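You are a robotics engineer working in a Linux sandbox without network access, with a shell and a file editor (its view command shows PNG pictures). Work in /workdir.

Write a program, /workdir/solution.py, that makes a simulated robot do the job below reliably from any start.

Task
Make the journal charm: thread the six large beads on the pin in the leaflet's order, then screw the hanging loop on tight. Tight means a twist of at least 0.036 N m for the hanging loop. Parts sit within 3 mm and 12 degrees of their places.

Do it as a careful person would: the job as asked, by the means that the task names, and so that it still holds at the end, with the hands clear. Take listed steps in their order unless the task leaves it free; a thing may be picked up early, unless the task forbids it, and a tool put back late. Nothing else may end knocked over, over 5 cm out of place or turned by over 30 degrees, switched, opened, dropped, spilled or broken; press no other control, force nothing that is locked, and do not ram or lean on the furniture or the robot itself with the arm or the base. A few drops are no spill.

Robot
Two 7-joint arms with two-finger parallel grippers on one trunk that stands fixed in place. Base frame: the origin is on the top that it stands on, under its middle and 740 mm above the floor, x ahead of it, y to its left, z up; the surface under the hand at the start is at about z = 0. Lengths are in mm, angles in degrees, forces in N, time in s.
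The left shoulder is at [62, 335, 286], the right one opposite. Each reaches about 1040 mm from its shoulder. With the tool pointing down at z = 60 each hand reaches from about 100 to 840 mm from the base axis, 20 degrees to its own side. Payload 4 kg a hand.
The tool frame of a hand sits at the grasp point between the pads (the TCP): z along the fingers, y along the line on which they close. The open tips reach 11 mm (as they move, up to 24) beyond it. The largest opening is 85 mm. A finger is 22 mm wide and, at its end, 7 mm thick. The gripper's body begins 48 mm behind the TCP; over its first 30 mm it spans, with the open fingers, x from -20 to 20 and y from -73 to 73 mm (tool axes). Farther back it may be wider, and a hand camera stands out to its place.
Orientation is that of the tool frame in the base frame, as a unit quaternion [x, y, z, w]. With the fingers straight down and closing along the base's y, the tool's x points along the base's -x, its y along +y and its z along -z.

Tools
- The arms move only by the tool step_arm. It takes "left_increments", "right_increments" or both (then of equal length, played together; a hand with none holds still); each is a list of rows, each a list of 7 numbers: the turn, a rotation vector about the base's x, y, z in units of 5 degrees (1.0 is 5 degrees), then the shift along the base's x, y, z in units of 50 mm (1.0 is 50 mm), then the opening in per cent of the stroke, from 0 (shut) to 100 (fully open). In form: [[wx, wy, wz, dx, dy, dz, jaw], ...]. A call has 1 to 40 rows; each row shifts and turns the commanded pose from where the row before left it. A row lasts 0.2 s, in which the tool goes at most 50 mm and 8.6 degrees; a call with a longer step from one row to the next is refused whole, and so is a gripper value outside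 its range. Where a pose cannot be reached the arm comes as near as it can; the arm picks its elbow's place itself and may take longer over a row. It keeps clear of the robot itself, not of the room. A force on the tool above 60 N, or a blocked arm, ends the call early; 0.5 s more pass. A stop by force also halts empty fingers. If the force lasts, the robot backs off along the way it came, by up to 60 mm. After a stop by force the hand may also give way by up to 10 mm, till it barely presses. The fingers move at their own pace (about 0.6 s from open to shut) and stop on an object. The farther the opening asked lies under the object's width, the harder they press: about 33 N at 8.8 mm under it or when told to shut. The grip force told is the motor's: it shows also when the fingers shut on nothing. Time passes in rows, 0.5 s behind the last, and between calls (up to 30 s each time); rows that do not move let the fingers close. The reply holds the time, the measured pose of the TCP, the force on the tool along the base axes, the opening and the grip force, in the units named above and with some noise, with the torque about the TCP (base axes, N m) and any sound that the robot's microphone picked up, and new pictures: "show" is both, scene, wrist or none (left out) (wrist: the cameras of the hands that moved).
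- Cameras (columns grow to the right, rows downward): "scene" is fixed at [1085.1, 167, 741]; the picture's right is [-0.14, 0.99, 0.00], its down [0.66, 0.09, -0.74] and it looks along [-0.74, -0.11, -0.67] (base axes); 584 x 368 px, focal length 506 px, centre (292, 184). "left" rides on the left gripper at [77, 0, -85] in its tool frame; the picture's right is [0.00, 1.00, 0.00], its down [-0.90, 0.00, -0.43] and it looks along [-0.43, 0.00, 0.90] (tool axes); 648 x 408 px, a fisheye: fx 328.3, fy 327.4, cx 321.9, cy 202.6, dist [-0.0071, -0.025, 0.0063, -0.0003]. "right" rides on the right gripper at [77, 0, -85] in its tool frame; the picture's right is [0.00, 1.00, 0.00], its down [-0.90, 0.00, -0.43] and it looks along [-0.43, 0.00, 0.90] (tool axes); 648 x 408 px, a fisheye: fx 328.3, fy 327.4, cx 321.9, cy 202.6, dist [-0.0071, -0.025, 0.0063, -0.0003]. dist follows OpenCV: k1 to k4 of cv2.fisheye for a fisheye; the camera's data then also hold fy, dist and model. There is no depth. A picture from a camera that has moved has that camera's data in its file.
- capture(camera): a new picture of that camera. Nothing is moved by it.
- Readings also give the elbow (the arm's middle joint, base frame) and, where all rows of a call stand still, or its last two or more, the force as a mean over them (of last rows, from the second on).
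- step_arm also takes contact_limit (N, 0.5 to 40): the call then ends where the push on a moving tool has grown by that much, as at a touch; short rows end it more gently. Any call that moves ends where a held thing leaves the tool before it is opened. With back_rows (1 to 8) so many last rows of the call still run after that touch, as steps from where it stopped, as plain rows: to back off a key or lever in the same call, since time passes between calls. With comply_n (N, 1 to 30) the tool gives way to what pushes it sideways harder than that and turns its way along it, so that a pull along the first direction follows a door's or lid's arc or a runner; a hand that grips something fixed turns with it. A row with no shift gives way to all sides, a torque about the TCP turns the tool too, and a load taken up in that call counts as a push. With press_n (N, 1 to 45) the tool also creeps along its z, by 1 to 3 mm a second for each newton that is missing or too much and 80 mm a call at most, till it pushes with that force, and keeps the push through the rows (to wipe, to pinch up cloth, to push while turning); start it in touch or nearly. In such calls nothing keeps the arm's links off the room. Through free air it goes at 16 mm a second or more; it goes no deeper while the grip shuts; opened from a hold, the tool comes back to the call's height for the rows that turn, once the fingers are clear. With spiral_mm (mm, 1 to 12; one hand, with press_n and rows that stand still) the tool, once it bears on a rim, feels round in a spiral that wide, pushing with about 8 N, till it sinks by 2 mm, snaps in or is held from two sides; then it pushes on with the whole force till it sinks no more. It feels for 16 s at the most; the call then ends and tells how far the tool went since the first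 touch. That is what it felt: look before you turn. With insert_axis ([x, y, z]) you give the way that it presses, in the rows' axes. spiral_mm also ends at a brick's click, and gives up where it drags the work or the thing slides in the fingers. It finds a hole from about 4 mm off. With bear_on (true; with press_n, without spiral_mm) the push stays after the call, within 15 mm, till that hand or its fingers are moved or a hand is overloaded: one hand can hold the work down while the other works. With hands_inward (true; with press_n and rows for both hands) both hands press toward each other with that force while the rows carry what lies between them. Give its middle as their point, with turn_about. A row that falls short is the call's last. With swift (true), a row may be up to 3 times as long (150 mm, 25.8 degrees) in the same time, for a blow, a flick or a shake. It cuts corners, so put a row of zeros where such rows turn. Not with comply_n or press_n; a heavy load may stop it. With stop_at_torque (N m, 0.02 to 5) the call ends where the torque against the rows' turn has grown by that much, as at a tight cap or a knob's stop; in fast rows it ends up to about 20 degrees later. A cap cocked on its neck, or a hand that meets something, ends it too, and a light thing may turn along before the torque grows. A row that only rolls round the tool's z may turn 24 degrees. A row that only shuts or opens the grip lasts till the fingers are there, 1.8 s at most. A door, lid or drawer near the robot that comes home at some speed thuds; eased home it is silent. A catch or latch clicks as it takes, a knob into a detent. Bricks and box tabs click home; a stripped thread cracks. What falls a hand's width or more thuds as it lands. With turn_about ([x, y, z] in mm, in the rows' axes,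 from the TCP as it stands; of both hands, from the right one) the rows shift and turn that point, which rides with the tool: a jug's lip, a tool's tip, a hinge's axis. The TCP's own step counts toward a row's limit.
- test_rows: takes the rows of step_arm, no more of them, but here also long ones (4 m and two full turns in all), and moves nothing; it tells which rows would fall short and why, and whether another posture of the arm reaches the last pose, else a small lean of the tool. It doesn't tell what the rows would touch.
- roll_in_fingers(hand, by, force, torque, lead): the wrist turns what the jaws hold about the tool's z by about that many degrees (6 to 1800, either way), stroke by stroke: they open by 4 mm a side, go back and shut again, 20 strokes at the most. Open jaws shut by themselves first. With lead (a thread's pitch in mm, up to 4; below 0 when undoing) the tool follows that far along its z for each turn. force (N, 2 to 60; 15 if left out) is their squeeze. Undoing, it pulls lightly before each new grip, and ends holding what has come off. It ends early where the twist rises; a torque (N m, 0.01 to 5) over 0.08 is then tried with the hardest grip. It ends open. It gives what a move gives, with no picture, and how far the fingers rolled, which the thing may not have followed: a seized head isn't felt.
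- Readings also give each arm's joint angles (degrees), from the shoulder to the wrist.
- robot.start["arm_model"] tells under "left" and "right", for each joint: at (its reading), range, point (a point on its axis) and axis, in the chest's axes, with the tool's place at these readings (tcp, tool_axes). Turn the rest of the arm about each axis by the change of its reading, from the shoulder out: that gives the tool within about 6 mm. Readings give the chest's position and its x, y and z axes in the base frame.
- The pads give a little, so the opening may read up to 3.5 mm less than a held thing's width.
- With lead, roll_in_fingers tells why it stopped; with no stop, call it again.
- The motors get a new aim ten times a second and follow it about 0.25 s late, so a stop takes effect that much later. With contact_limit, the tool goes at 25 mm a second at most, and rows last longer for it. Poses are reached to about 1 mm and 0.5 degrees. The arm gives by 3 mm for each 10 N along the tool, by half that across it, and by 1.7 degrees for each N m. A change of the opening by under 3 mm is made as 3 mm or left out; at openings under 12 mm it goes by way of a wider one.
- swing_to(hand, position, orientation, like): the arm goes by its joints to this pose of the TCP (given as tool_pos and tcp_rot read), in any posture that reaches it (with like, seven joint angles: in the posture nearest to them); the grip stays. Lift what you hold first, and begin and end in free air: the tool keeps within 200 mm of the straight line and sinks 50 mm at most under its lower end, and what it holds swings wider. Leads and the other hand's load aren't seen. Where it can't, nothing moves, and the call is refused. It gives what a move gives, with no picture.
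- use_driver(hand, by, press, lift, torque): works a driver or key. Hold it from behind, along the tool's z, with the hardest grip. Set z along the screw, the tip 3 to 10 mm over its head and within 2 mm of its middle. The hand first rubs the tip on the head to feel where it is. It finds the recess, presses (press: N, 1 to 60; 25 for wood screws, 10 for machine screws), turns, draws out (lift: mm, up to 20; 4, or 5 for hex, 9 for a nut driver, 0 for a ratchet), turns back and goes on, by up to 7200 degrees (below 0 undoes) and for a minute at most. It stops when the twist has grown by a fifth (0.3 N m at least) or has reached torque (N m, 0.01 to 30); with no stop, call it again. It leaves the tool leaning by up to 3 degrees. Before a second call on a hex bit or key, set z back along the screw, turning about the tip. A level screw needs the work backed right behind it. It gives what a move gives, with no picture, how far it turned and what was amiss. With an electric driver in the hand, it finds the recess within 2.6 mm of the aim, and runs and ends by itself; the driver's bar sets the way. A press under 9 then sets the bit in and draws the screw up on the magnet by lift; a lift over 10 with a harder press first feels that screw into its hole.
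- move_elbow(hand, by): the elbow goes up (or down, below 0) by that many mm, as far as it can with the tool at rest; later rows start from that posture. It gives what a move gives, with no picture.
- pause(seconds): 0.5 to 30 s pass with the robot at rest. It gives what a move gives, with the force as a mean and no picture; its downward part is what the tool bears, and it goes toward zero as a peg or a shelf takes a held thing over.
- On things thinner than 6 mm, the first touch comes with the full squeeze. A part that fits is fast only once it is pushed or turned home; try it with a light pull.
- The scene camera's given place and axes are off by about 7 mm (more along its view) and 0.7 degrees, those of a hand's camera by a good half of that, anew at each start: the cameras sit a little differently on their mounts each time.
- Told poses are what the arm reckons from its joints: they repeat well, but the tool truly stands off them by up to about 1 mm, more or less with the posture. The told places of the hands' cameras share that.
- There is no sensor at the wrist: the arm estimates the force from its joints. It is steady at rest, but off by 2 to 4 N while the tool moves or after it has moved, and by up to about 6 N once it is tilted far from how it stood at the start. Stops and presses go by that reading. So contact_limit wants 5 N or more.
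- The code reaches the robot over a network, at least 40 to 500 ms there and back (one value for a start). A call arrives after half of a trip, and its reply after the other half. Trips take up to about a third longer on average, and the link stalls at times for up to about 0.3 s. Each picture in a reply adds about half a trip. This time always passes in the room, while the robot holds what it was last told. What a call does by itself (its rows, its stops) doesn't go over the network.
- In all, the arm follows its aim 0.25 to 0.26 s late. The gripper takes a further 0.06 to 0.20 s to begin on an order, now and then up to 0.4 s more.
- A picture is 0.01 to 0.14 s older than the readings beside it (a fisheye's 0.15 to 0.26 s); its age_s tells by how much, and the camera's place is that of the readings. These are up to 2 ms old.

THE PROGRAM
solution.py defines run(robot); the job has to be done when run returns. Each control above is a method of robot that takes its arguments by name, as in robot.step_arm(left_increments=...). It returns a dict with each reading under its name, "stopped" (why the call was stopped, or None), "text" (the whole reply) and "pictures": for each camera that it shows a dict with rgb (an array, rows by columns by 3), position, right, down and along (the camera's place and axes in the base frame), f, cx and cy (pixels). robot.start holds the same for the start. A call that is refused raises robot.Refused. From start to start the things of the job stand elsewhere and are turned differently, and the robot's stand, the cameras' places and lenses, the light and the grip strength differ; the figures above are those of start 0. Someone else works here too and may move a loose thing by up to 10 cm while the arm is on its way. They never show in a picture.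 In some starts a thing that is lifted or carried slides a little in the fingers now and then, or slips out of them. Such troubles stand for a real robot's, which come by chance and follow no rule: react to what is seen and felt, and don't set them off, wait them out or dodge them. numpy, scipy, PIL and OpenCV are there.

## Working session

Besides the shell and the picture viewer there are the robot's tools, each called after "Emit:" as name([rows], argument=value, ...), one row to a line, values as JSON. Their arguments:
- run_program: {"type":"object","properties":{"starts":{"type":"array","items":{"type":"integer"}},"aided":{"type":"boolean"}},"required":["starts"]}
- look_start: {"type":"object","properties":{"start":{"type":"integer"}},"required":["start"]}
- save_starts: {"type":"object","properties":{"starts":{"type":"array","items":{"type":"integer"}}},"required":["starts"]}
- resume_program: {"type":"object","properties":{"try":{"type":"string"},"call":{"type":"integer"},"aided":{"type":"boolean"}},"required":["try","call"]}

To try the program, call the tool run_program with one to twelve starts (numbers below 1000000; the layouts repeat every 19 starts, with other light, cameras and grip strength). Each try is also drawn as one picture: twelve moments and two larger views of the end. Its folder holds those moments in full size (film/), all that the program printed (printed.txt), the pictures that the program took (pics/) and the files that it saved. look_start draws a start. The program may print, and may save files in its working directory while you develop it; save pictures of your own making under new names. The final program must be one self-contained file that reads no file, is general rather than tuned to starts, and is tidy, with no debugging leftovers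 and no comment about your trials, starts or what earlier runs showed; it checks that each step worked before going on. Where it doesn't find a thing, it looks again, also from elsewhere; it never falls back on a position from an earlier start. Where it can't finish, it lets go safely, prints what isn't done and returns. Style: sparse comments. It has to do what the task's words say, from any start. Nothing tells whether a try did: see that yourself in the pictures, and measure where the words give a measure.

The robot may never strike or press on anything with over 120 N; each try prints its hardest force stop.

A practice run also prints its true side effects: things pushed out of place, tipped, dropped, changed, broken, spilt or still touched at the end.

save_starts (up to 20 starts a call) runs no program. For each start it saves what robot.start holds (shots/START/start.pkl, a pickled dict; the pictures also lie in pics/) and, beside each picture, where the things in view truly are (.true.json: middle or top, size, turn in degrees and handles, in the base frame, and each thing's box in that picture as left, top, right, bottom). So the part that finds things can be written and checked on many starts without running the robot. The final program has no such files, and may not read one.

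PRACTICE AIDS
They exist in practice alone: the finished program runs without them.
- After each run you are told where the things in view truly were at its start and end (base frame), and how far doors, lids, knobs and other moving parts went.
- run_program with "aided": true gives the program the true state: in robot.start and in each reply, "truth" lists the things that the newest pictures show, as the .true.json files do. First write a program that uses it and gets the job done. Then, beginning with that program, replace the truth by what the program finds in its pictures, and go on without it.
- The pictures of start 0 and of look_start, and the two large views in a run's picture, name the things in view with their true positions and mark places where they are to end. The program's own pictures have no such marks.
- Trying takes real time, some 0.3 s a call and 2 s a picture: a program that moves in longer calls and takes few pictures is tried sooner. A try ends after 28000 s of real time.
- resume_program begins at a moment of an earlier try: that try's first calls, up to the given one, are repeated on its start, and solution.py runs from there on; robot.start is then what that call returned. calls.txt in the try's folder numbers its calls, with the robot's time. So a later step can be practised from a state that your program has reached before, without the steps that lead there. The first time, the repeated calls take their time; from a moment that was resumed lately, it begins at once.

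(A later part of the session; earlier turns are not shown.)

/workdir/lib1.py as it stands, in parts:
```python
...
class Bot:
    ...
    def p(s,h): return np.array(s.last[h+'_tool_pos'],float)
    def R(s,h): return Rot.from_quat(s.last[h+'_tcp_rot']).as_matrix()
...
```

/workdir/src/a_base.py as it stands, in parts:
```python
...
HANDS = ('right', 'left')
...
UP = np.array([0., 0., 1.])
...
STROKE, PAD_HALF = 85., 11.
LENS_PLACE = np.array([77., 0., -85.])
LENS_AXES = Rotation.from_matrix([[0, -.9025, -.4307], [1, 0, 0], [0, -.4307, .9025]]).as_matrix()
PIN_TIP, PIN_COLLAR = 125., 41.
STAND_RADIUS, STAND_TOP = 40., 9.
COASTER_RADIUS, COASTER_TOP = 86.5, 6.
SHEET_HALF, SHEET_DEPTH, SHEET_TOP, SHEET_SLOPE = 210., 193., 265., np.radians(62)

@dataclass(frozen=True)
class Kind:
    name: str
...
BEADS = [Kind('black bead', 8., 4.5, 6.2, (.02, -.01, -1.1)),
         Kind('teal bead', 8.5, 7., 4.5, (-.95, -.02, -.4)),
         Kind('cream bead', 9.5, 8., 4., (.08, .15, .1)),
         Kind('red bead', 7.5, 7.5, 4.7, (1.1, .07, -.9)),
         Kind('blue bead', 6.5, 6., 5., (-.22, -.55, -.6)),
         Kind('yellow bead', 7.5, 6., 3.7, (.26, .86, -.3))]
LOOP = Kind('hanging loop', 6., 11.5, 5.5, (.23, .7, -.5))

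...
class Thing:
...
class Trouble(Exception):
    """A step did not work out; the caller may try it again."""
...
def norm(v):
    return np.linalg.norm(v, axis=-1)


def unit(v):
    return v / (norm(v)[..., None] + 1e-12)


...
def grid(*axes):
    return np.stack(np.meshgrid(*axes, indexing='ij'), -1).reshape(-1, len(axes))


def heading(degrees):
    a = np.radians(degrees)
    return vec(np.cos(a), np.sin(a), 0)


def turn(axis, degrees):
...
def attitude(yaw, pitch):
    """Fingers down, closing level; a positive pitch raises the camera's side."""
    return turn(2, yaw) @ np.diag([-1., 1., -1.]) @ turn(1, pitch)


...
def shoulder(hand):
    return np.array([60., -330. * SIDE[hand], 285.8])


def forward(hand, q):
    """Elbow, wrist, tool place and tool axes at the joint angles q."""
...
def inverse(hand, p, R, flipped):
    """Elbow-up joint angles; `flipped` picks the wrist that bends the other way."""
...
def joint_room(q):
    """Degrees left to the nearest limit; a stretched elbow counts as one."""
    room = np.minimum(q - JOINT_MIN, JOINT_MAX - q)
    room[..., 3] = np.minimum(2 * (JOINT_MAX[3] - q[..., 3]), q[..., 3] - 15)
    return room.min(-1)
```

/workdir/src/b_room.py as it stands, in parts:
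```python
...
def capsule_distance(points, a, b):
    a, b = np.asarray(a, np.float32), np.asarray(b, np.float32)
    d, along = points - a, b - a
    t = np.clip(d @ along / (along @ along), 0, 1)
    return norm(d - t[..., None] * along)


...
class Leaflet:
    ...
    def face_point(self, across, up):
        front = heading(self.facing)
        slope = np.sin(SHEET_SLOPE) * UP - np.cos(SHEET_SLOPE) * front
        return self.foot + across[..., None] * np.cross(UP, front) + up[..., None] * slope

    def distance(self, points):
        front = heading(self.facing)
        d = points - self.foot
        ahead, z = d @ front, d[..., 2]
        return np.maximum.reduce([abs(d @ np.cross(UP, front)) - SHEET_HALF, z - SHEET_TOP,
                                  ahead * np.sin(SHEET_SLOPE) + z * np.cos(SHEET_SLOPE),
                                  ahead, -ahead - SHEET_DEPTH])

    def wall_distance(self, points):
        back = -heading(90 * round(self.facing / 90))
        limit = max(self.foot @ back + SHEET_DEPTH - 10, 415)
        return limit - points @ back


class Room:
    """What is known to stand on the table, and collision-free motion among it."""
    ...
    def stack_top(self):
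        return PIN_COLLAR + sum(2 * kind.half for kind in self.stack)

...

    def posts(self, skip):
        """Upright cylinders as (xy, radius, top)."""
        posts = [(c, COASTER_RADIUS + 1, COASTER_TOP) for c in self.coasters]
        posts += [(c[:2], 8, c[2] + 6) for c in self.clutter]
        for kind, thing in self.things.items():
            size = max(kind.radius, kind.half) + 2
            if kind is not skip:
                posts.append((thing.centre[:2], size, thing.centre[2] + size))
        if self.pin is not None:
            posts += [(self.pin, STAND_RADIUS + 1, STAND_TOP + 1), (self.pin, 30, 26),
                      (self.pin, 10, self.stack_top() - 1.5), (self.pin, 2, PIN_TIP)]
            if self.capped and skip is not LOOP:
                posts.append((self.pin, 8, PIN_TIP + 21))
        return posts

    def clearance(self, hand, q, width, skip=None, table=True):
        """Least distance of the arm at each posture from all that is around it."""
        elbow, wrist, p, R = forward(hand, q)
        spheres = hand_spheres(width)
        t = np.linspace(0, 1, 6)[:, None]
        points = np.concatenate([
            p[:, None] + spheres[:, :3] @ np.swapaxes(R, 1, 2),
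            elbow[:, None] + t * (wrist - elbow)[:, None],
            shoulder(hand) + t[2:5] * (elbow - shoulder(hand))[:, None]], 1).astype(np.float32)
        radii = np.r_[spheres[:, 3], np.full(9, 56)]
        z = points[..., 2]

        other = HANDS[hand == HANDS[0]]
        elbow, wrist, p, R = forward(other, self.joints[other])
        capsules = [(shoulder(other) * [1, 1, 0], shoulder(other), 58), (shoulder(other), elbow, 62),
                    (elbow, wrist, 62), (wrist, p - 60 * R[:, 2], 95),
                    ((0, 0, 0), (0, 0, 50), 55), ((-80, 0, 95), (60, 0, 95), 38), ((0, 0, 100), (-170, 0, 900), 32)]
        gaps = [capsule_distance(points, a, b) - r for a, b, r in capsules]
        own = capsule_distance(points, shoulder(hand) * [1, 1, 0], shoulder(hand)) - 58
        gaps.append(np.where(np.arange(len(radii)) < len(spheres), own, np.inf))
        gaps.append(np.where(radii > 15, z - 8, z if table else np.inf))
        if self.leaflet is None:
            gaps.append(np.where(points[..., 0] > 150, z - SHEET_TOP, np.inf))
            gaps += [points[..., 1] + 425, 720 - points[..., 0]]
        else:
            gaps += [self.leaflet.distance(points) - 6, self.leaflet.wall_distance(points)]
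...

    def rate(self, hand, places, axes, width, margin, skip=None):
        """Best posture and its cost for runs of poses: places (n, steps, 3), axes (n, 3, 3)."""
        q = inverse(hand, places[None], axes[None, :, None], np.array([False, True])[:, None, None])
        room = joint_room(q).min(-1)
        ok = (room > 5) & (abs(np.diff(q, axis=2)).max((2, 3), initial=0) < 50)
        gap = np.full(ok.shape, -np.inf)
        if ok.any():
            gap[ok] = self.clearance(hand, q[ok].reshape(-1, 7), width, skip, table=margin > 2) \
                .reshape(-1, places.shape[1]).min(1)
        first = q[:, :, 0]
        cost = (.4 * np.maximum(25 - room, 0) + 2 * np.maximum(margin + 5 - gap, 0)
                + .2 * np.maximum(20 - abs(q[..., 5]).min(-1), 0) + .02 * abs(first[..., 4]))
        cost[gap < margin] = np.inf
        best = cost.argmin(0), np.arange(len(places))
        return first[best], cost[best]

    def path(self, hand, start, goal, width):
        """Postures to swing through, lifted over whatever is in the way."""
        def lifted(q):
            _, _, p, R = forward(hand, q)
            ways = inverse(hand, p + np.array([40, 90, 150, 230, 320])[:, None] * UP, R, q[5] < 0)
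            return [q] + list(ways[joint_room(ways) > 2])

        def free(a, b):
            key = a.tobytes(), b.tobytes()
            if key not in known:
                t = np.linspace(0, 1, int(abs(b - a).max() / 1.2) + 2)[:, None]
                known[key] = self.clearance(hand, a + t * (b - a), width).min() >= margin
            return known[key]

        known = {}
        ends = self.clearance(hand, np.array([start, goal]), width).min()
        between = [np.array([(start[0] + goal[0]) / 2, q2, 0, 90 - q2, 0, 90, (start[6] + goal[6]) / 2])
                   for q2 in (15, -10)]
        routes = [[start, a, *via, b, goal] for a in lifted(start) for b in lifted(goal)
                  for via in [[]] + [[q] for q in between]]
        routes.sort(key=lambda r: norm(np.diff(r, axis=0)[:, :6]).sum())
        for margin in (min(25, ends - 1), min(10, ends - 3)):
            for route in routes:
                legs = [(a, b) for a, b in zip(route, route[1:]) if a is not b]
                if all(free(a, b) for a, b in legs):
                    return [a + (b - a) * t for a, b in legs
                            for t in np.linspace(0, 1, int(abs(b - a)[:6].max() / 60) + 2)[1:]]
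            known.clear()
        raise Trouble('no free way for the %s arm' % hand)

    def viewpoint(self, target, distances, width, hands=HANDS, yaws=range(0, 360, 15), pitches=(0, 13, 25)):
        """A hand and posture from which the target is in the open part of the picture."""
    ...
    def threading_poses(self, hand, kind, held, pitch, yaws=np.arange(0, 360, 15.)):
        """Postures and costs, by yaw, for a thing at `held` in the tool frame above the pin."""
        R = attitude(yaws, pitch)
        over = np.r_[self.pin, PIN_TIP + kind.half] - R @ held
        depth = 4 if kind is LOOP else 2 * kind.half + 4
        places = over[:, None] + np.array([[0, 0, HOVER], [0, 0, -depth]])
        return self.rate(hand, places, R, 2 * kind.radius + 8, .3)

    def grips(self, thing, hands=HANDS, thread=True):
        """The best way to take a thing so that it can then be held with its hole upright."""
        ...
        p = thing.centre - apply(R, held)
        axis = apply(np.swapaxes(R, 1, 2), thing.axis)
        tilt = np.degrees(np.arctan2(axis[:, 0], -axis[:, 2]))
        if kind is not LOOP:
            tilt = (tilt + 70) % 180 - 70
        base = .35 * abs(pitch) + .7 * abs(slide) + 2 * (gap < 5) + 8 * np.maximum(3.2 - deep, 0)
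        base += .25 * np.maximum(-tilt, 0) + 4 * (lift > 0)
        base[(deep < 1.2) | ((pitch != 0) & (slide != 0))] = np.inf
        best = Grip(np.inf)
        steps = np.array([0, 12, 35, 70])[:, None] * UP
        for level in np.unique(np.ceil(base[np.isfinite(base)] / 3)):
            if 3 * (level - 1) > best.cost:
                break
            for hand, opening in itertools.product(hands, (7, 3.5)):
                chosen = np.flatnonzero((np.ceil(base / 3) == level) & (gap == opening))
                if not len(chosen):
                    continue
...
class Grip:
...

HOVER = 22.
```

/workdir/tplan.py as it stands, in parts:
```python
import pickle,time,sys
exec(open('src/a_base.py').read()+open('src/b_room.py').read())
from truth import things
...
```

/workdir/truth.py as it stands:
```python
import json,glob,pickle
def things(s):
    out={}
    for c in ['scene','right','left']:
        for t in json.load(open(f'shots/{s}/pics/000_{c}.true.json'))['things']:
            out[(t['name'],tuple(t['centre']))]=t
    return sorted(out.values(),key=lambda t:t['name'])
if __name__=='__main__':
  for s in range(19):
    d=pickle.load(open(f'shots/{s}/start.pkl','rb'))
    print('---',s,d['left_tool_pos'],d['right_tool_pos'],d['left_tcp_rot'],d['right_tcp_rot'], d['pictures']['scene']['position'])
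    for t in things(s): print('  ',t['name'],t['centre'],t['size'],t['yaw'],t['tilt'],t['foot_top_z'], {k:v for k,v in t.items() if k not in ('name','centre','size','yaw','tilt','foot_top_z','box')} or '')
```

```bash
cd /workdir/src && python - <<'E'
import re
s=open('a_base.py').read()
s=s.replace("LOOP = Kind('hanging loop', 6., 11.5, 5.5, (.23, .7, -.5))","""LOOP = Kind('hanging loop', 6., 6., 5.5, (.23, .7, -.5))    # its cap; the ring stands on one end
RING_OFFSET, RING_RADIUS = 11.5, 4.5
HOVER = 22.""")
open('a_base.py','w').write(s)
s=open('b_room.py').read()
s=s.replace("\n\nHOVER = 22.\n","\n")
s=s.replace('''    def posts(self, skip):
        """Upright cylinders as (xy, radius, top)."""
        posts = [(c, COASTER_RADIUS + 1, COASTER_TOP) for c in self.coasters]
''','''    def posts(self, skip, floor):
        """Upright cylinders as (xy, radius, top)."""
        posts = [(c, COASTER_RADIUS + 1, COASTER_TOP) for c in self.coasters if floor < COASTER_TOP]
''')
s=s.replace('''            size = max(kind.radius, kind.half) + 2
            if kind is not skip:
                posts.append((thing.centre[:2], size, thing.centre[2] + size))
''','''            if kind is not skip:
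                size = 18 if kind is LOOP else kind.radius + 2
                posts.append((thing.centre[:2], size, thing.centre[2] + size))
''')
s=s.replace('''            posts += [(self.pin, STAND_RADIUS + 1, STAND_TOP + 1), (self.pin, 30, 26),
''','''            posts += [(self.pin, STAND_RADIUS + 1, STAND_TOP), (self.pin, 22, 26),
''')
s=s.replace('''    def clearance(self, hand, q, width, skip=None, table=True):
        """Least distance of the arm at each posture from all that is around it."""''','''    def clearance(self, hand, q, width, skip=None, floor=-1.):
        """Least distances at each posture from the small things and from the large ones.

        The fingertips may come down to `floor` if one is given."""''')
a=s.index("        gaps = [capsule_distance"); b=s.index("    def rate(")
s=s[:a]+'''        large = [capsule_distance(points, a, b) - r for a, b, r in capsules]
        own = capsule_distance(points, shoulder(hand) * [1, 1, 0], shoulder(hand)) - 58
        large.append(np.where(np.arange(len(radii)) < len(spheres), own, np.inf))
        large.append(np.where(radii > 20, z, np.inf))
        if self.leaflet is None:
            large.append(np.where(points[..., 0] > 150, z - SHEET_TOP, np.inf))
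            large += [points[..., 1] + 425, 720 - points[..., 0]]
        else:
            large += [self.leaflet.distance(points), self.leaflet.wall_distance(points)]
        small = [z + (0 if floor < 0 else 50)]
        for xy, radius, top in self.posts(skip, floor):
            out, over = norm(points[..., :2] - np.float32(xy)) - radius, z - top
            small.append(np.hypot(np.maximum(out, 0), np.maximum(over, 0)) + np.minimum(np.maximum(out, over), 0))
        return np.array([(np.minimum.reduce(gaps) - radii).min(1) for gaps in (small, large)])

'''+s[b:]
a=s.index("    def rate("); b=s.index("    def path(")
s=s[:a]+'''    def rate(self, hand, places, axes, width, margin, skip=None, floor=-1.):
        """Best posture and its cost for runs of poses: places (n, steps, 3), axes (n, 3, 3)."""
        q = inverse(hand, places[None], axes[None, :, None], np.array([False, True])[:, None, None])
        room = joint_room(q).min(-1)
        ok = (room > 5) & (abs(np.diff(q, axis=2)).max((2, 3), initial=0) < 50)
        small, large = gaps = np.full((2,) + ok.shape, -np.inf)
        if ok.any():
            gaps[:, ok] = self.clearance(hand, q[ok].reshape(-1, 7), width, skip, floor) \\
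                .reshape(2, -1, places.shape[1]).min(2)
        first = q[:, :, 0]
        cost = (.4 * np.maximum(25 - room, 0) + 2 * np.maximum(margin + 4 - small, 0) + .25 * np.maximum(45 - large, 0)
                + .2 * np.maximum(20 - abs(q[..., 5]).min(-1), 0) + .02 * abs(first[..., 4]))
        cost[(small < margin) | (large < 8)] = np.inf
        best = cost.argmin(0), np.arange(len(places))
        return first[best], cost[best]

'''+s[b:]
a=s.index("        best = Grip(np.inf)"); b=s.index("@dataclass\nclass Grip")
s=s[:a]+'''        best, later = Grip(np.inf), {}
        steps = np.array([0, 12, 35, 70])[:, None] * UP
        for level in np.unique(np.ceil(base[np.isfinite(base)] / 3)):
            if 3 * (level - 1) > best.cost:
                break
            for hand, opening in itertools.product(hands, (7, 3.5)):
                chosen = np.flatnonzero((np.ceil(base / 3) == level) & (gap == opening))
                if not len(chosen):
                    continue
                width = 2 * (kind.radius + opening)
                q, cost = self.rate(hand, p[chosen, None] + steps, R[chosen], width, .2, kind, thing.floor)
                cost += base[chosen] + .02 * norm((q - self.joints[hand]) * [1, 1, 1, 1, 1, 1, .3])
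                for n in np.argsort(cost):
                    i = chosen[n]
                    if cost[n] >= best.cost:
                        break
                    key = hand, *held[i], round(tilt[i] / 5)
                    if key not in later:
                        later[key] = self.threading_poses(hand, kind, held[i], tilt[i])[1].min() if thread else 0
                    if cost[n] + later[key] < best.cost:
                        best = Grip(cost[n] + later[key], hand, p[i], R[i], q[n, 5] < 0, width, held[i], tilt[i])
        return best


'''+s[b:]
s=s.replace("return self.rate(hand, places, R, 2 * kind.radius + 8, .3)","return self.rate(hand, places, R, 2 * kind.radius + 8, .3, kind)")
open('b_room.py','w').write(s)
E
cd .. && sed -i 's/tl=np.radians(t\[.tilt.\]); r.things\[k\]=Thing(k,c,np.cos(tl)\*UP+np.sin(tl)\*heading(t\[.yaw.\]-90),/tl=np.radians(t["tilt"]); ax=np.cos(tl)*UP+np.sin(tl)*heading(t["yaw"]-90); r.things[k]=Thing(k,c-5.5*ax*(k is LOOP),ax,/' tplan.py && python tplan.py | grep -v '^\['
```

```text
-- 0
hanging loop [534.6 -61.7   6. ] 7.7 left 26.0 [-6.   0.  19.5] tilt 90 [39.5 58.3  0.  64.8  0.  56.9 -2.5] place 1.6 9 [ -5.3  63.6   0.  120.1  80.3 -90.6   3.7] 0.07s
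-- 1
black bead [724.  95.  11.] 7.4 left 30.0 [ 0.   0.  20.5] tilt 0 [19.5 71.7  0.  32.4  0.  75.9 85.5] place 0.0 23 [ 32.9  35.7   0.   81.9   0.   62.3 147.1] 0.17s
hanging loop [639.  -55.    5.5] 9.2 right 26.0 [ 6.   0.  21.5] tilt 0 [25.2 60.1  0.  60.4 -0.  59.6 27.3] place 0.0 23 [ 40.1  43.2   0.   67.1  -0.   69.8 139.9] 0.20s
-- 2
hanging loop [581.4 178.9   6. ] 7.6 left 26.0 [-6.   0.  19.5] tilt 90 [ 15.7  50.1   0.   84.5   0.   45.4 -49.7] place 1.6 9 [ -5.3  63.6   0.  120.1  80.3 -90.6   3.7] 0.05s
-- 3
black bead [443. 162.   8.] 9.3 left 30.0 [-6.   0.  17.5] tilt 90 [ 23.3  39.8   0.  110.8   0.   29.3 -26.3] place 1.6 8 [ -5.   63.9   0.  120.   80.  -90.7   3.8] 0.08s
red bead [798. 116.   8.] 8.6 left 29.0 [-5.4  0.  18.7] tilt 15 [16.3 69.3  0.  40.8  0.4 54.9 -1.5] place 0.0 22 [33.5 27.2  0.  99.4  1.4 38.5 -4.5] 0.04s
hanging loop [424.2 -15.1   6. ] 7.5 left 26.0 [-6.   0.  19.5] tilt 90 [ 44.1  45.8   0.   95.3   0.   39.  115.9] place 1.6 8 [ -5.3  63.6   0.  120.1  80.3 -90.6   3.7] 0.07s
-- 4
hanging loop [714.8 101.   12. ] 9.8 left 26.0 [-6.   0.  19.5] tilt 90 [  19.    68.2    0.    40.5    0.    71.2 -152. ] place 1.6 9 [ -5.3  63.6   0.  120.1  80.3 -90.6   3.7] 0.04s
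-- 5
cream bead [ 305. -217.    8.] 9.4 right 33.0 [-5.4  0.  18.7] tilt 15 [ 10.6  34.4   0.  132.9 -31.1  24.4 154. ] place 0.0 21 [ 70.6  19.4   0.  112.3  -2.1  33.3   6. ] 0.38s
yellow bead [  4. 211.   6.] 13.1 right 29.0 [-3.   0.  19.5] tilt 0 [ 96.1  49.6   0.   85.7  -0.   44.7 143.9] place 0.0 23 [ 71.7  27.4   0.   97.   -0.   55.6 108.3] 0.21s
hanging loop [340.8 292.1   6. ] 13.2 left 26.0 [-6.   0.  19.5] tilt 90 [  7.1  32.1   0.  135.9   0.   12.  -27.1] place 2.6 6 [-10.1  64.6   0.  127.5 129.4 -82.3   9.3] 0.06s
-- 6
black bead [ 178. -280.   11.] 16.9 left 30.0 [-7.9  0.  21.2] tilt 15 [ 76.5  50.5   0.   84.2 -10.2  31.6  29.1] place 0.0 22 [ 63.5  16.7   0.  116.7   1.7  31.6  -4.8] 0.25s
red bead [149. -28.   8.] 8.7 left 29.0 [ 0.   0.  17.5] tilt 0 [ 76.   36.2   0.  121.3   0.   22.5 -46. ] place 0.0 23 [ 62.8  24.5   0.  102.    0.   53.4 117.2] 0.32s
hanging loop [321.6 -90.3   6. ] 21.4 right 26.0 [ 7.5  0.  20.8] tilt 60 [45.4 51.1  0.  93.   3.6 65.8  4.2] place 8.7 11 [  4.9  38.4   0.  126.9 121.6 -67.  -14.5] 0.06s
-- 7
hanging loop [ 515.6 -136.1    6. ] 13.8 right 26.0 [-6.   0.  19.5] tilt 90 [ 22.9  45.9   0.   94.9  -0.   39.2 -10.9] place 1.8 5 [ 75.1  65.6   0.   97.2 -90.1 -90.   17.2] 0.08s
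-- 8
red bead [265. 219.  14.] 10.0 right 29.0 [-5.4  0.  18.7] tilt 15 [69.8 46.7  0.  93.7  1.5 24.6 -3.6] place 0.0 22 [ 59.3  11.6   0.  124.2  -0.4  29.3   1. ] 0.25s
blue bead [163.  16.   6.] 6.2 right 27.0 [ 0.   0.  19.5] tilt 0 [ 73.4  35.7   0.  122.8  -0.   21.5 -50.9] place 0.0 23 [ 59.4  19.6   0.  110.   -0.   50.4 120.6] 0.30s
hanging loop [115.3  47.2   6. ] 28.2 right 26.0 [ 7.5  0.  20.8] tilt 60 [ 67.4  49.9   0.   96.2 -19.9  60.4 -22.4] place 8.6 6 [ 13.1  38.7   0.  125.4 114.6 -65.6 -16.6] 0.08s
-- 9
blue bead [328. 223.   6.] 6.4 left 27.0 [ 0.   0.  19.5] tilt 0 [ 21.8  32.1   0.  136.    0.   12.   83.2] place 0.0 23 [ 32.9  35.7   0.   81.9   0.   62.4 147.1] 0.29s
hanging loop [295.2  28.   12. ] 7.8 left 26.0 [-6.   0.  19.5] tilt 90 [ 52.   36.6   0.  117.4   0.   26.   -5. ] place 1.6 8 [ -5.3  63.6   0.  120.1  80.3 -90.6   3.7] 0.05s
-- 10
hanging loop [ 712.4 -101.3    6. ] 14.0 right 26.0 [-6.   0.  19.5] tilt 90 [ 19.8  68.8   0.   40.3  -0.   70.9 108.2] place 1.8 5 [ 75.1  65.6   0.   97.2 -90.1 -90.   17.2] 0.04s
-- 11
hanging loop [787.1  80.4   6. ] 21.4 left 26.0 [ 7.5  0.  20.8] tilt 60 [  10.5   65.3    0.    56.6  -32.9   41.  -112.5] place 7.3 13 [  3.3  56.3   0.   75.1 -50.8  87.8 137.8] 0.02s
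-- 12
black bead [122.  80.   5.] 9.3 right 30.0 [ 0.   0.  20.5] tilt 0 [ 81.4  39.2   0.  112.6  -0.   28.2 -13.9] place 2.5 23 [ 73.2  33.    0.   87.   -0.   60.  106.8] 0.37s
teal bead [373. -24.   7.] 8.3 right 31.0 [ 0.   0.  18.4] tilt 0 [ 44.4  40.9   0.  108.   -0.   31.1 128.1] place 2.5 23 [ 73.2  33.    0.   87.   -0.   60.1 106.8] 0.35s
cream bead [ 273. -137.    8.] 7.7 left 33.0 [-5.4  0.  18.7] tilt 15 [ 57.4  50.5   0.   85.8 -17.4  51.5 126.9] place 0.2 14 [  64.2    9.4    0.   127.    11.8   55.6 -146.9] 0.35s
red bead [286. 155.   8.] 7.5 right 29.0 [-5.4  0.  18.7] tilt 15 [ 56.9  51.7   0.   82.8 -18.3  51.7 120.3] place 0.0 17 [ 72.8  24.7   0.  103.8  -0.9  36.6   2.8] 0.33s
hanging loop [409.1 283.1   6. ] 25.5 left 26.0 [ 6.   0.  19.5] tilt 90 [  6.7  35.3   0.  124.1   0.   20.6 105.3] place 10.5 6 [-18.7  66.2   0.  124.5 138.2 -82.    7.1] 0.04s
-- 13
hanging loop [551.1   7.9   6. ] 8.2 right 26.0 [-6.   0.  19.5] tilt 90 [ 35.   54.9   0.   72.8  -0.   52.2 122. ] place 2.2 5 [ 81.9  67.5   0.   88.8 -96.4 -92.8  23.6] 0.04s
-- 14
red bead [251. 262.  14.] 14.1 right 29.0 [-6.   0.  19.3] tilt 30 [ 58.3  53.5   0.   84.8 -46.4  40.2 105.1] place 0.4 18 [ 47.   37.9   0.   86.  -21.9  78.4 141.7] 0.25s
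yellow bead [154. 320.   6.] 33.0 right 22.0 [ 7.5  0.  20.8] tilt -30 [ 71.3  53.5   0.   86.3 -50.8  29.  -88.4] place 0.2 19 [ 54.1  43.5   0.   74.6 -11.8  89.7 -21.1] 0.22s
hanging loop [253.9 117.2  12. ] 34.0 right 26.0 [ 6.   0.  19.5] tilt -90 [66.5 43.6  0.  98.9 -0.  37.5  3.5] place 5.2 3 [ 14.8  63.5   0.  117.3 -74.8  89.8   0.9] 0.07s
-- 15
yellow bead [776.  89.   6.] 7.4 left 29.0 [-7.1  0.  20.4] tilt 15 [18.2 67.2  0.  45.8 -1.4 52.1  5.1] place 0.0 22 [33.4 27.3  0.  99.1  1.4 38.7 -4.4] 0.04s
hanging loop [675.2 179.6  12. ] 7.8 left 26.0 [-6.   0.  19.5] tilt 90 [ 13.2  59.3   0.   61.2   0.   59.5 -95.2] place 1.6 9 [ -5.3  63.6   0.  120.1  80.3 -90.6   3.7] 0.03s
-- 16
teal bead [201.   2.   8.] NONE 0.06611418724060059
cream bead [160.  16.   8.] 6.9 right 33.0 [ 0.   0.  17.4] tilt 0 [ 73.9  35.7   0.  122.9  -0.   21.4 -51.4] place 0.0 23 [ 59.4  19.6   0.  110.   -0.   50.4 120.6] 0.42s
hanging loop [449.8  46.7   6. ] 8.1 left 26.0 [-6.   0.  19.5] tilt 90 [ 36.7  44.1   0.   99.5   0.   36.4 114.3] place 2.3 3 [  7.1  63.6   0.  119.1 112.8 -89.    2.4] 0.03s
-- 17
black bead [222. 181.   5.] 8.6 right 30.0 [-7.9  0.  21.2] tilt 15 [ 64.5  47.2   0.   94.2 -24.5  36.1  90. ] place 0.0 22 [39.7 33.5  0.  87.9 -2.  43.7  6.5] 0.14s
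hanging loop [ 567.6 -116.7    6. ] 9.6 left 26.0 [-6.   0.  19.5] tilt 90 [41.6 67.2  0.  43.9  0.  68.8 33.4] place 1.6 9 [ -5.3  63.6   0.  120.1  80.3 -90.6   3.7] 0.04s
-- 18
teal bead [300. 171.  13.] 6.1 left 31.0 [ 0.   0.  18.4] tilt 0 [ 33.5  30.9   0.  135.9   0.   13.2  86.5] place 0.0 22 [ 40.   26.3   0.   98.8   0.   54.8 140. ] 0.20s
blue bead [230. 166.  12.] 7.7 right 27.0 [-7.1  0.  20.4] tilt 15 [ 62.6  46.5   0.   94.1 -23.8  39.2  98.4] place 0.0 22 [ 48.3  25.3   0.  102.6   1.4  37.2  -4.3] 0.11s
hanging loop [283.6  -8.    6. ] 8.2 left 26.0 [-6.   0.  19.5] tilt 90 [ 55.9  38.8   0.  113.6   0.   27.6 -44.9] place 1.9 7 [ -7.4  63.8   0.  122.5  97.3 -89.2   6.3] 0.03s
```

```bash
cd /workdir/src && cat > c_cam.py <<'E'
# ---------------------------------------------------------------- pictures

def sample(image, pixels):
    flat = np.asarray(pixels, np.float32).reshape(-1, 2)
    count = len(flat)
    flat = np.vstack([flat, np.zeros((-count % 512, 2), np.float32)]).reshape(-1, 512, 2)
    values = cv2.remap(image, flat[..., 0], flat[..., 1], cv2.INTER_LINEAR, borderMode=cv2.BORDER_REPLICATE)
    return values.reshape((-1,) + image.shape[2:])[:count].reshape(np.shape(pixels)[:-1] + image.shape[2:])


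def blur(image, sigma):
    return cv2.GaussianBlur(image, (0, 0), sigma)


class View:
    """A hand camera's picture, with the pose of the tool that carried it."""

    def __init__(self, picture, tool, width, lens_shift):
        self.rgb = np.asarray(picture['rgb'], np.float32)
        self.axes = Rotation.from_matrix(np.column_stack([picture[k] for k in ('right', 'down', 'along')])).as_matrix()
        self.tool, self.tool_axes, self.width = tool, self.axes @ LENS_AXES.T, width
        self.lens_shift = lens_shift
        self.focal = np.array([picture['f'], picture.get('fy', picture['f'])])
        self.middle = np.array([picture['cx'], picture['cy']])
        self.bend = np.r_[picture['dist'][::-1], 1]

    @property
    def lens(self):
        return self.to_base(LENS_PLACE + self.lens_shift)

    def to_base(self, points):
        return self.tool + points @ self.tool_axes.T

    def to_tool(self, points):
        return (points - self.tool) @ self.tool_axes

    def project(self, points):
        v = (points - self.lens) @ self.axes
        off = norm(v[..., :2]) + 1e-9
        angle = np.minimum(np.arctan2(off, v[..., 2]), 1.4)
        return v[..., :2] * (angle * np.polyval(self.bend, angle ** 2) / off)[..., None] * self.focal + self.middle

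    def ray(self, pixels):
        m = (pixels - self.middle) / self.focal
        angle = off = norm(m) + 1e-9
        for _ in range(8):
            angle = off / np.polyval(self.bend, angle ** 2)
        return np.concatenate([m * (np.sin(angle) / off)[..., None], np.cos(angle)[..., None]], -1) @ self.axes.T

    def at_height(self, pixels, z):
        ray = self.ray(pixels)
        return self.lens + ray * (z - self.lens[2]) / ray[..., 2:]


E
cat > e_arms.py <<'E'
# ---------------------------------------------------------------- motion

PARK = np.array([0, -20, 0, 80, 0, 110, 90.])


class Arms:
    def __init__(self, robot, room):
        self.robot, self.room = robot, room
        self.state = {}
        self.note(robot.start)
        self.aim = {hand: self.pose(hand) for hand in HANDS}
        self.opening = {hand: min(self.width(hand), STROKE) for hand in HANDS}
        self.lens_shift = {hand: np.zeros(3) for hand in HANDS}

    def note(self, reply):
        self.state.update(reply)
        self.room.joints = {hand: np.array(self.state[hand + '_joint angles'], float) for hand in HANDS}
        return reply

    def pose(self, hand):
        return (np.array(self.state[hand + '_tool_pos'], float),
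                Rotation.from_quat(self.state[hand + '_tcp_rot']).as_matrix())

    def width(self, hand):
        return self.state[hand + '_gripper_width']

    def shift(self, hand, to=None, opening=None, step=25., rest=0, **options):
        """A straight move without a turn; returns why it was stopped, or None."""
        start, R = self.aim[hand]
        to = start if to is None else np.asarray(to, float)
        if opening is not None:
            self.opening[hand] = float(np.clip(opening, 0, STROKE))
        jaw = min(100., 100 * self.opening[hand] / STROKE)
        count = min(int(np.ceil(norm(to - start) / step)), 40 - rest)
        rows = [[0, 0, 0, *map(float, (to - start) / count / 50), jaw] for _ in range(count)]
        rows += [[0, 0, 0, 0, 0, 0, jaw]] * max(rest, 1 - count)
        reply = self.note(self.robot.step_arm(**{hand + '_increments': rows}, **options))
        self.aim[hand] = (self.pose(hand)[0] if reply['stopped'] else to, R)
        return reply['stopped']

    def look(self, hand, to=None, opening=None):
        stopped = self.shift(hand, to, opening, rest=2, show='wrist')
        if stopped:
            raise Trouble(stopped)
        picture = (self.state.get('pictures') or {}).get(hand) or self.robot.capture(camera=hand)['pictures'][hand]
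        return View(picture, self.pose(hand)[0], self.width(hand), self.lens_shift[hand])

    def rise(self, hand, height):
        place = self.aim[hand][0]
        if place[2] < height:
            self.shift(hand, np.r_[place[:2], height])

    def travel(self, hand, goal):
        """Swing to a posture, around whatever is known to be in the way."""
        if abs(goal - self.room.joints[hand]).max() < .05:
            return
        for q in self.room.path(hand, self.room.joints[hand], goal, self.width(hand)):
            _, _, p, R = forward(hand, q)
            try:
                reply = self.note(self.robot.swing_to(hand=hand, position=p.tolist(), like=q.tolist(),
                                                      orientation=Rotation.from_matrix(R).as_quat().tolist()))
            except self.robot.Refused as refusal:
                raise Trouble(str(refusal))
            self.aim[hand] = (p, R)
            if reply['stopped'] or norm(self.pose(hand)[0] - p) > 8:
                self.aim[hand] = self.pose(hand)
                raise Trouble(reply['stopped'] or 'the %s arm fell short' % hand)

    def park(self, hand):
        if abs(self.room.joints[hand] - PARK).max() > 3:
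            self.travel(hand, PARK)

    def take_turn(self, hand):
        self.park(HANDS[hand == HANDS[0]])


E
cd .. && cat > col1.py <<'E'
import pickle
np.set_printoptions(precision=1,suppress=True,linewidth=170)
TRUTH={}
class DArms(Arms):
    n=0; tag=''
    def note(s,r):
        for t in r.get('truth') or []:
            TRUTH[t['name']+(str(round(t['centre'][0]/150))+str(round(t['centre'][1]/150)) if 'cork' in t['name'] else '')]=t
        if r.get('stopped'): print('  STOP',r['time'],r['stopped'])
        return super().note(r)
    def look(s,hand,to=None,opening=None,tag=''):
        v=super().look(hand,to,opening)
        pickle.dump(dict(P=s.state['pictures'][hand],tool=v.tool,width=v.width,hand=hand,truth=dict(TRUTH),now=s.state.get('truth'),tag=tag,q=s.room.joints[hand]),open(f'v{s.n:03d}_{tag}.pkl','wb')); s.n+=1
        return v
def load(r,done=()):
    r.coasters=[]; r.clutter=[]
    for t in TRUTH.values():
        c=np.array(t['centre']); n=t['name']
        if n=='leaflet':
            f=t['yaw']-90; r.leaflet=Leaflet(np.r_[c[:2],0]+96.5*heading(f),f)
        elif n=='charm pin': r.pin=c[:2]
        elif 'cork' in n: r.coasters.append(c[:2])
        elif 'small' in n: r.clutter.append(c)
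        else:
            for k in BEADS+[LOOP]:
                if k.name in n and k not in done:
                    tl=np.radians(t['tilt']); ax=np.cos(tl)*UP+np.sin(tl)*heading(t['yaw']-90); r.things[k]=Thing(k,c-5.5*ax*(k is LOOP),ax,6. if t['foot_top_z'][0]>3 else 0.)
def brass(v,X):
    c=np.log(sample(v.rgb,v.project(X))+8); return (c[...,1]-c[...,2]).mean()
def run(robot):
    room=Room(); A=DArms(robot,room)
    for h in HANDS: A.rise(h,400)
    for h in HANDS: A.park(h)
    for h,ys in(('right',(-110,-60,-20)),('left',(170,150,130))):
        A.take_turn(h)
        for x,y,yaw in zip((300,330,580),ys,(0,180,180)):
            R=attitude(yaw,25); p=np.array([x,y,450.])-R@LENS_PLACE
            A.travel(h,inverse(h,p,R,False)); A.look(h,tag='survey')
    load(room); A.park('left')
    L=room.leaflet
    h,q=room.viewpoint(L.face_point(np.array(0.),np.array(160.)),(430,480),85,yaws=L.facing+180+np.array([0,10,-10,20,-20]),pitches=(-25,-15))
    A.take_turn(h); A.travel(h,q); A.look(h,tag='leaflet'); last=h
    for k in BEADS+[LOOP]:
      for attempt in range(3):
        try:
            name=k.name.split()[0]
            load(room,room.stack); th=room.things[k]
            J=room.joints; room.joints={h:PARK for h in HANDS}
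            g=room.grips(th)
            if not g.hand: print(name,'no grip'); room.joints=J; break
            h=g.hand
            _,q=room.viewpoint(th.centre,(230,270),g.width,hands=(h,)); room.joints=J
            A.take_turn(h); A.shift(h,opening=g.width); A.travel(h,q); v=A.look(h,tag=name+'_wide')
            c0=th.centre; load(room,room.stack); th=room.things[k]
            if norm(th.centre-c0)>2: print('MOVED',name,c0,th.centre)
            if k is LOOP and abs(th.axis[2])<.5:
                m=th.centre+5.5*th.axis; o=grid([5,6.5,8],[-2,0,2]); o=o[:,:1]*th.axis+o[:,1:]*np.cross(th.axis,UP)
                if brass(v,m+o)>brass(v,m-o): th=room.things[k]=Thing(k,m+5.5*th.axis,-th.axis,th.floor); print('flip')
            g=room.grips(th,hands=(h,))
            print(name,th.centre,th.axis,'cost %.1f'%g.cost,h,g.held,g.pitch,A.state['time'])
            if not g.hand: continue
            A.travel(h,inverse(h,g.place+45*UP,g.axes,g.flipped)); A.look(h,opening=g.width,tag=name+'_hover')
            fw=unit(g.axes[:,1]@turn(2,90)); fw=np.cross(g.axes[:,1],-UP); sd=g.axes[:,1]
            for a,b in((-55,0),(-35,35),(-35,-35),(0,45),(0,-45),(30,0)):
                t=g.place+45*UP+a*fw+b*sd
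                if np.isfinite(room.rate(h,np.linspace(g.place+45*UP,t,4)[None],g.axes[None],g.width,6)[1][0]):
                    A.look(h,t,tag=name+'_side'); A.shift(h,g.place+45*UP); break
            A.shift(h,g.place+12*UP); A.shift(h,g.place,step=3,contact_limit=8)
            A.look(h,tag=name+'_pre'); print('  at',A.pose(h)[0]-g.place)
            A.shift(h,opening=2*k.radius-5,rest=2); A.look(h,tag=name+'_grip'); print('  width',A.width(h),A.state[h+'_grip_force'])
            held=(th.centre-A.pose(h)[0])@g.axes*[1,0,1]
            A.shift(h,g.place+70*UP); del room.things[k]
            q,c=room.threading_poses(h,k,held,g.pitch); c=c+.02*norm((q-room.joints[h])*[1,1,1,1,1,1,.3]); q=q[c.argmin()]
            A.travel(h,q); A.look(h,tag=name+'_above'); p,R=A.aim[h]; print('  above',A.pose(h)[0]-p,q,room.joints[h],A.width(h))
            for b in(40,-40): A.look(h,p+b*R[:,1],tag=name+'_pin')
            tr=[t for t in TRUTH.values() if k.name in t['name'] and 'small' not in t['name']][0]
            A.shift(h,p); A.look(h,p-(HOVER-4)*UP,tag=name+'_near')
            tr=[t for t in TRUTH.values() if k.name in t['name'] and 'small' not in t['name']][0]; print('  near',A.pose(h)[0]-A.aim[h][0],tr['centre'],tr['tilt'])
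            depth=4.5 if k is LOOP else 2*k.half+4
            for a,b in((0,0),(1.5,0),(-1.5,0),(0,1.5),(0,-1.5)):
                o=p+a*np.cross(R[:,1],-UP)+b*R[:,1]
                A.shift(h,o-(HOVER-3)*UP)
                st=A.shift(h,o-(HOVER+depth)*UP,step=1,contact_limit=6); got=p[2]-HOVER-A.pose(h)[0][2]; print('  in',a,b,got,A.state[h+'_force'])
                if got>2.2: break
                A.shift(h,o-(HOVER-3)*UP)
            if k is not LOOP:
                d=np.arange(depth,PIN_TIP-room.stack_top()-1.5,2.); 
                if len(d):
                    qs=inverse(h,o-(HOVER+d)[:,None]*UP,R,q[5]<0); s,l=room.clearance(h,qs,2*k.radius+8,k); ok=(s>2)&(l>8)&(joint_room(qs)>3)
                    d=d[:len(d) if ok.all() else max(1,ok.argmin())][-1]; A.shift(h,o-(HOVER+d)*UP,step=4,contact_limit=8); print('  lowered',d,A.state[h+'_force'])
            A.shift(h,opening=2*k.radius+8,rest=2)
            if k is LOOP: room.capped=True
            else: room.stack.append(k)
            A.look(h,p+(20 if k is LOOP else 0)*UP,tag=name+'_done')
            tr=[t for t in TRUTH.values() if k.name in t['name'] and 'small' not in t['name']][0]; print('  done',tr['centre'],tr['tilt'])
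            if norm(np.array(tr['centre'][:2])-room.pin)<3 and tr['centre'][2]>40: break
            if k is LOOP: room.capped=False
            else: room.stack.pop()
        except Trouble as e:
            print('TROUBLE',e); A.rise(h,120); A.shift(h,rest=5)
    if room.capped:
        yaws=np.arange(0,360,15.); R=attitude(yaws,0); p=np.r_[room.pin,148.5]
        q,c=room.rate(h,np.tile(p+np.array([[0,0,35],[0,0,0]]),(len(yaws),1,1)),R,22,.3,LOOP); c=c+.03*abs(q[:,6]); q=q[c.argmin()]
        A.travel(h,q); A.look(h,opening=24,tag='cap_above'); R=A.aim[h][1]
        for b in(40,-40): A.look(h,p+35*UP+b*R[:,1],tag='cap_side')
        A.shift(h,p+35*UP); A.shift(h,p,step=3,contact_limit=8); A.look(h,tag='cap_pre')
        for i in range(4):
            o=A.note(robot.roll_in_fingers(hand=h,by=1800 if i==0 else 900,force=15,torque=.06,lead=.45)); print(o['fingers rolled'],o['stopped'],A.pose(h)[0],TRUTH['hanging loop'],o['text'][-300:])
            if o['stopped'] and o['fingers rolled']<30: break
        A.aim[h]=A.pose(h); A.look(h,p+40*UP,opening=26,tag='cap_done'); A.park(h)
    print('time',A.state['time'])
E
cat src/a_base.py src/b_room.py src/c_cam.py src/e_arms.py col1.py > solution.py; python -c "import solution"
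```

```text
(no output)
```

Emit:
run_program(starts=[0], aided=true)

```text
start 0: the program ran to its end; ended at 640 s after 220 calls; force stops 0; side effects: none; picture: runs/010_start0/film.png
truly, at the start (base frame, mm): large black bead middle [470.0, 165.0, 5.0], turned 42.0 degrees; large teal bead middle [593.0, 248.0, 7.0], turned -166.0 degrees; large cream bead middle [428.0, -99.0, 8.0], turned 104.0 degrees; large red bead middle [559.0, -5.0, 8.0], turned -151.0 degrees; large blue bead middle [383.0, 174.0, 12.0], turned 34.0 degrees; large yellow bead middle [473.0, -46.0, 6.0], turned -123.0 degrees; hanging loop middle [539.0, -65.0, 6.0], turned 53.0 degrees; leaflet middle [458.0, -335.0, 133.0], turned -180.0 degrees; charm pin middle [500.0, 45.0, 67.0], turned 180.0 degrees; small teal bead middle [396.0, 99.0, 11.0], turned -146.0 degrees; cork coaster middle [353.0, 101.0, 3.0], turned -146.0 degrees; small red bead middle [625.0, 75.0, 11.0], turned 180.0 degrees; cork coaster middle [665.0, 45.0, 3.0], turned -180.0 degrees
truly, at the end (base frame, mm): large black bead middle [500.0, 45.0, 46.0], turned 59.0 degrees; large teal bead middle [500.0, 45.0, 57.0], turned -156.0 degrees; large cream bead middle [500.0, 45.0, 72.0], turned 118.0 degrees; large red bead middle [500.0, 45.0, 88.0], turned -152.0 degrees; large blue bead middle [500.0, 45.0, 101.0], turned 25.0 degrees; large yellow bead middle [500.0, 45.0, 113.0], turned -121.0 degrees; hanging loop middle [500.0, 45.0, 130.0], turned -14.0 degrees
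45.0, 113.0] 0
hanging [534.6 -61.7   6. ] [ 0.8 -0.6  0. ] cost 6.3 left [-6.   0.  19.5] 90.0 373.9
  at [ 0.5 -0.1  0.3]
  width 12.0 15.7
  above [-0.1 -0.   0.2] [ -5.3  63.6   0.  120.2  80.3 -90.6   3.7] [ -7.   63.6  -2.1 120.1  80.9 -88.7   4. ] 12.0
  near [-0.1 -0.  -0.3] [499.0, 45.0, 140.0] 2
  in 0 0 2.999316465988187 [2.8, 2.5, 1.0]
  done [500.0, 45.0, 133.0] 0
920.0 None [500.1  45.1 148.2] {'name': 'hanging loop', 'centre': [500.0, 45.0, 132.0], 'size': [12.0, 12.0, 23.0], 'yaw': -169.0, 'tilt': 0, 'foot_top_z': [120.0, 143.0]} [0.04, -0.08, 0.11]
right_gripper_width: 23.6
right_grip_force: 0.0
right_joint angles: [-0.2, -20.0, 0.3, 79.9, -0.1, 110.1, 90.6]
right_elbow: [-83.8, -335.0, 681.1]
chest position: [-0.1, -0.1, 285.8]
chest axes: [[1.0, 0.0, 0.0], [0.0, 1.0, 0.0], [0.0, 0.0, 1.0]]
fingers rolled: 920.0
strokes: 6
900.0 None [500.   45.6 147.4] {'name': 'hanging loop', 'centre': [500.0, 45.0, 131.0], 'size': [12.0, 12.0, 23.0], 'yaw': 11.0, 'tilt': 0, 'foot_top_z': [119.0, 142.0]} [0.03, -0.11, 0.11]
right_gripper_width: 23.6
right_grip_force: 0.0
right_joint angles: [-0.2, -20.0, 0.4, 79.9, -0.1, 110.1, 90.6]
right_elbow: [-83.8, -335.0, 681.1]
chest position: [-0.1, -0.1, 285.8]
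chest axes: [[1.0, 0.0, 0.0], [0.0, 1.0, 0.0], [0.0, 0.0, 1.0]]
fingers rolled: 900.0
strokes: 6
  STOP 623.3 the twist at the wrist rose to the torque asked for
373.0 the twist at the wrist rose to the torque asked for [499.8  45.2 146.2] {'name': 'hanging loop', 'centre': [500.0, 45.0, 130.0], 'size': [12.0, 12.0, 23.0], 'yaw': -8.0, 'tilt': 0, 'foot_top_z': [119.0, 142.0]} e: 0.0
right_joint angles: [-0.2, -20.0, 0.4, 79.9, -0.1, 110.1, 90.6]
right_elbow: [-83.8, -335.0, 681.1]
chest position: [-0.1, -0.1, 285.8]
chest axes: [[1.0, 0.0, 0.0], [0.0, 1.0, 0.0], [0.0, 0.0, 1.0]]
fingers rolled: 373.0
strokes: 5
stopped: the twist at the wrist rose to the torque asked for
  STOP 634.5 the twist at the wrist rose to the torque asked for
2.0 the twist at the wrist rose to the torque asked for [499.8  45.2 146.3] {'name': 'hanging loop', 'centre': [500.0, 45.0, 130.0], 'size': [12.0, 12.0, 23.0], 'yaw': -14.0, 'tilt': 0, 'foot_top_z': [119.0, 142.0]} rce: 0.2
right_joint angles: [-0.2, -20.0, 0.4, 79.9, -0.1, 110.1, 90.6]
right_elbow: [-83.8, -335.0, 681.1]
chest position: [-0.1, -0.1, 285.8]
chest axes: [[1.0, 0.0, 0.0], [0.0, 1.0, 0.0], [0.0, 0.0, 1.0]]
fingers rolled: 2.0
strokes: 2
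stopped: the twist at the wrist rose to the torque asked for
time 640.1
```

```bash
cd /workdir; head -70 runs/010_start0/printed.txt; head -40 runs/010_start0/calls.txt | cut -c1-200
```

```text
black [470. 165.   5.] [0. 0. 1.] cost 0.5 left [ 0.   0.  20.5] 0.0 102.2
  at [-0.3 -0.1 -0.1]
  width 16.0 19.4
  above [ 0.1 -0.4 -0.1] [ 33.   35.8   0.   81.9   0.   62.3 102. ] [ 31.6  35.8  -2.1  81.9   1.5  62.2 100.9] 16.0
  near [ 0.  -0.2 -0.4] [500.0, 45.0, 133.0] 1
  in 0 0 13.100000000000136 [-2.0, 0.2, -0.1]
  lowered 67.0 [-1.1, -1.0, 0.2]
  done [500.0, 45.0, 46.0] 0
teal [593. 248.   7.] [0. 0. 1.] cost 0.4 left [ 0.   0.  18.4] 0.0 145.4
  at [0.2 0.  0.1]
  width 16.7 19.8
  above [-0.   0.5  0.2] [32.9 35.7  0.  81.9  0.  62.4 87.1] [33.6 35.6  1.2 82.  -0.6 62.4 87.6] 16.3
  near [-0.2  0.1  0.4] [500.0, 46.0, 137.0] 12
  STOP 176.6 stopped in row 15 (left hand): the force on the tool changed by as much as was asked; the commanded pose now lies on the row's line, as far along as the tool got
  in 0 0 7.999999999999943 [-0.3, -1.5, 1.4]
  STOP 178.0 stopped in row 3 (left hand): the force on the tool changed by as much as was asked; the commanded pose now lies on the row's line, as far along as the tool got
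  lowered 68.0 [-2.0, -0.4, 0.7]
  done [500.0, 45.0, 57.0] 0
cream [428. -99.   8.] [0. 0. 1.] cost 0.4 left [ 0.   0.  17.4] 0.0 185.6
  at [ 0.  -0.3 -0.2]
  width 18.4 18.9
  above [-0.1  0.1 -0. ] [33.  35.7  0.  81.9  0.  62.4 72. ] [32.9 35.7  0.1 81.9 -0.1 62.3 72.3] 18.4
  near [-0.  -0.   0.3] [500.0, 44.0, 137.0] 0
  in 0 0 19.90000000000009 [1.1, 0.2, -0.6]
  lowered 58.0 [-1.0, -1.5, 0.2]
  done [500.0, 45.0, 72.0] 0
red [559.  -5.   8.] [0. 0. 1.] cost 0.4 right [ 0.   0.  17.5] 0.0 235.6
  at [0.  0.2 0.4]
  width 14.8 18.2
  above [ 0.1  0.2 -0.1] [40.5 42.7  0.  68.5 -0.  68.8 64.5] [40.  42.7 -0.5 68.5  0.2 68.8 64.4] 14.8
  near [ 0.1 -0.3  0.5] [500.0, 44.0, 137.0] 0
  in 0 0 18.700000000000074 [0.0, -0.7, -0.7]
  lowered 43.0 [-1.0, -0.2, -0.4]
  done [500.0, 45.0, 87.0] 0
blue [383. 174.  12.] [0. 0. 1.] cost 0.3 right [ 0.   0.  19.5] 0.0 280.8
  at [0.3 0.2 0.5]
  width 12.7 19.0
  above [ 0.2  0.1 -0.5] [40.4 42.6  0.  68.5 -0.  68.9 64.6] [40.4 42.7  0.1 68.5  0.  68.9 64.7] 12.7
  near [ 0.1  0.2 -0.4] [500.0, 45.0, 135.0] 0
  in 0 0 16.60000000000008 [-0.1, 0.0, -0.5]
  lowered 28.0 [0.3, 0.9, -0.1]
  done [500.0, 45.0, 101.0] 0
yellow [473. -46.   6.] [0. 0. 1.] cost 0.4 right [ 0.   0.  19.5] 0.0 324.2
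  at [-0.1 -0.2  0.6]
  width 14.8 19.1
  above [-0.2 -0.4  0.3] [40.4 42.6  0.  68.5 -0.  68.9 79.6] [39.2 42.5 -2.1 68.7  1.5 68.7 78.8] 14.8
  near [-0.5 -0.4  0.4] [499.0, 45.0, 138.0] 0
  in 0 0 15.800000000000011 [-0.6, -0.2, 0.1]
  lowered 16.0 [-0.8, -0.2, 0.3]
  done [500.0, 45.0, 113.0] 0
hanging [534.6 -61.7   6. ] [ 0.8 -0.6  0. ] cost 6.3 left [-6.   0.  19.5] 90.0 373.9
  at [ 0.5 -0.1  0.3]
  width 12.0 15.7
  above [-0.1 -0.   0.2] [ -5.3  63.6   0.  120.2  80.3 -90.6   3.7] [ -7.   63.6  -2.1 120.1  80.9 -88.7   4. ] 12.0
  near [-0.1 -0.  -0.3] [499.0, 45.0, 140.0] 2
  in 0 0 2.999316465988187 [2.8, 2.5, 1.0]
  done [500.0, 45.0, 133.0] 0
920.0 None [500.1  45.1 148.2] {'name': 'hanging loop', 'centre': [500.0, 45.0, 132.0], 'size': [12.0, 12.0, 23.0], 'yaw': -169.0, 'tilt': 0, 'foot_top_z': [120.0, 143.0]} [0.04, -0.08, 0.11]
right_gripper_width: 23.6
right_grip_force: 0.0
right_joint angles: [-0.2, -20.0, 0.3, 79.9, -0.1, 110.1, 90.6]
right_elbow: [-83.8, -335.0, 681.1]
chest position: [-0.1, -0.1, 285.8]
chest axes: [[1.0, 0.0, 0.0], [0.0, 1.0, 0.0], [0.0, 0.0, 1.0]]
fingers rolled: 920.0
strokes: 6
900.0 None [500.   45.6 147.4] {'name': 'hanging loop', 'centre': [500.0, 45.0, 131.0], 'size': [12.0, 12.0, 23.0], 'yaw': 11.0, 'tilt': 0, 'foot_top_z': [119.0, 142.0]} [0.03, -0.11, 0.11]
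right_gripper_width: 23.6
right_grip_force: 0.0
right_joint angles: [-0.2, -20.0, 0.4, 79.9, -0.1, 110.1, 90.6]
1 1.5 s step_arm
2 2.7 s step_arm
3 6.2 s swing_to
4 10.2 s swing_to
5 14.2 s swing_to
6 15.4 s step_arm
7 27.9 s swing_to
8 29.1 s step_arm
9 32.0 s swing_to
10 33.1 s step_arm
11 41.2 s swing_to
12 45.6 s swing_to
13 46.8 s step_arm
14 59.2 s swing_to
15 60.4 s step_arm
16 63.3 s swing_to
17 64.5 s step_arm
18 71.9 s swing_to
19 84.7 s swing_to
20 85.9 s step_arm
21 87.8 s step_arm
22 101.0 s swing_to
23 102.2 s step_arm
24 104.0 s swing_to
25 105.2 s step_arm
26 107.2 s step_arm
27 108.7 s step_arm
28 109.9 s step_arm
29 111.5 s step_arm
30 112.7 s step_arm
31 114.4 s step_arm
32 115.6 s step_arm
33 117.1 s step_arm
34 118.9 s swing_to
35 120.7 s swing_to
36 121.8 s step_arm
37 123.6 s step_arm
38 125.8 s step_arm
39 127.1 s step_arm
40 128.5 s step_arm
```

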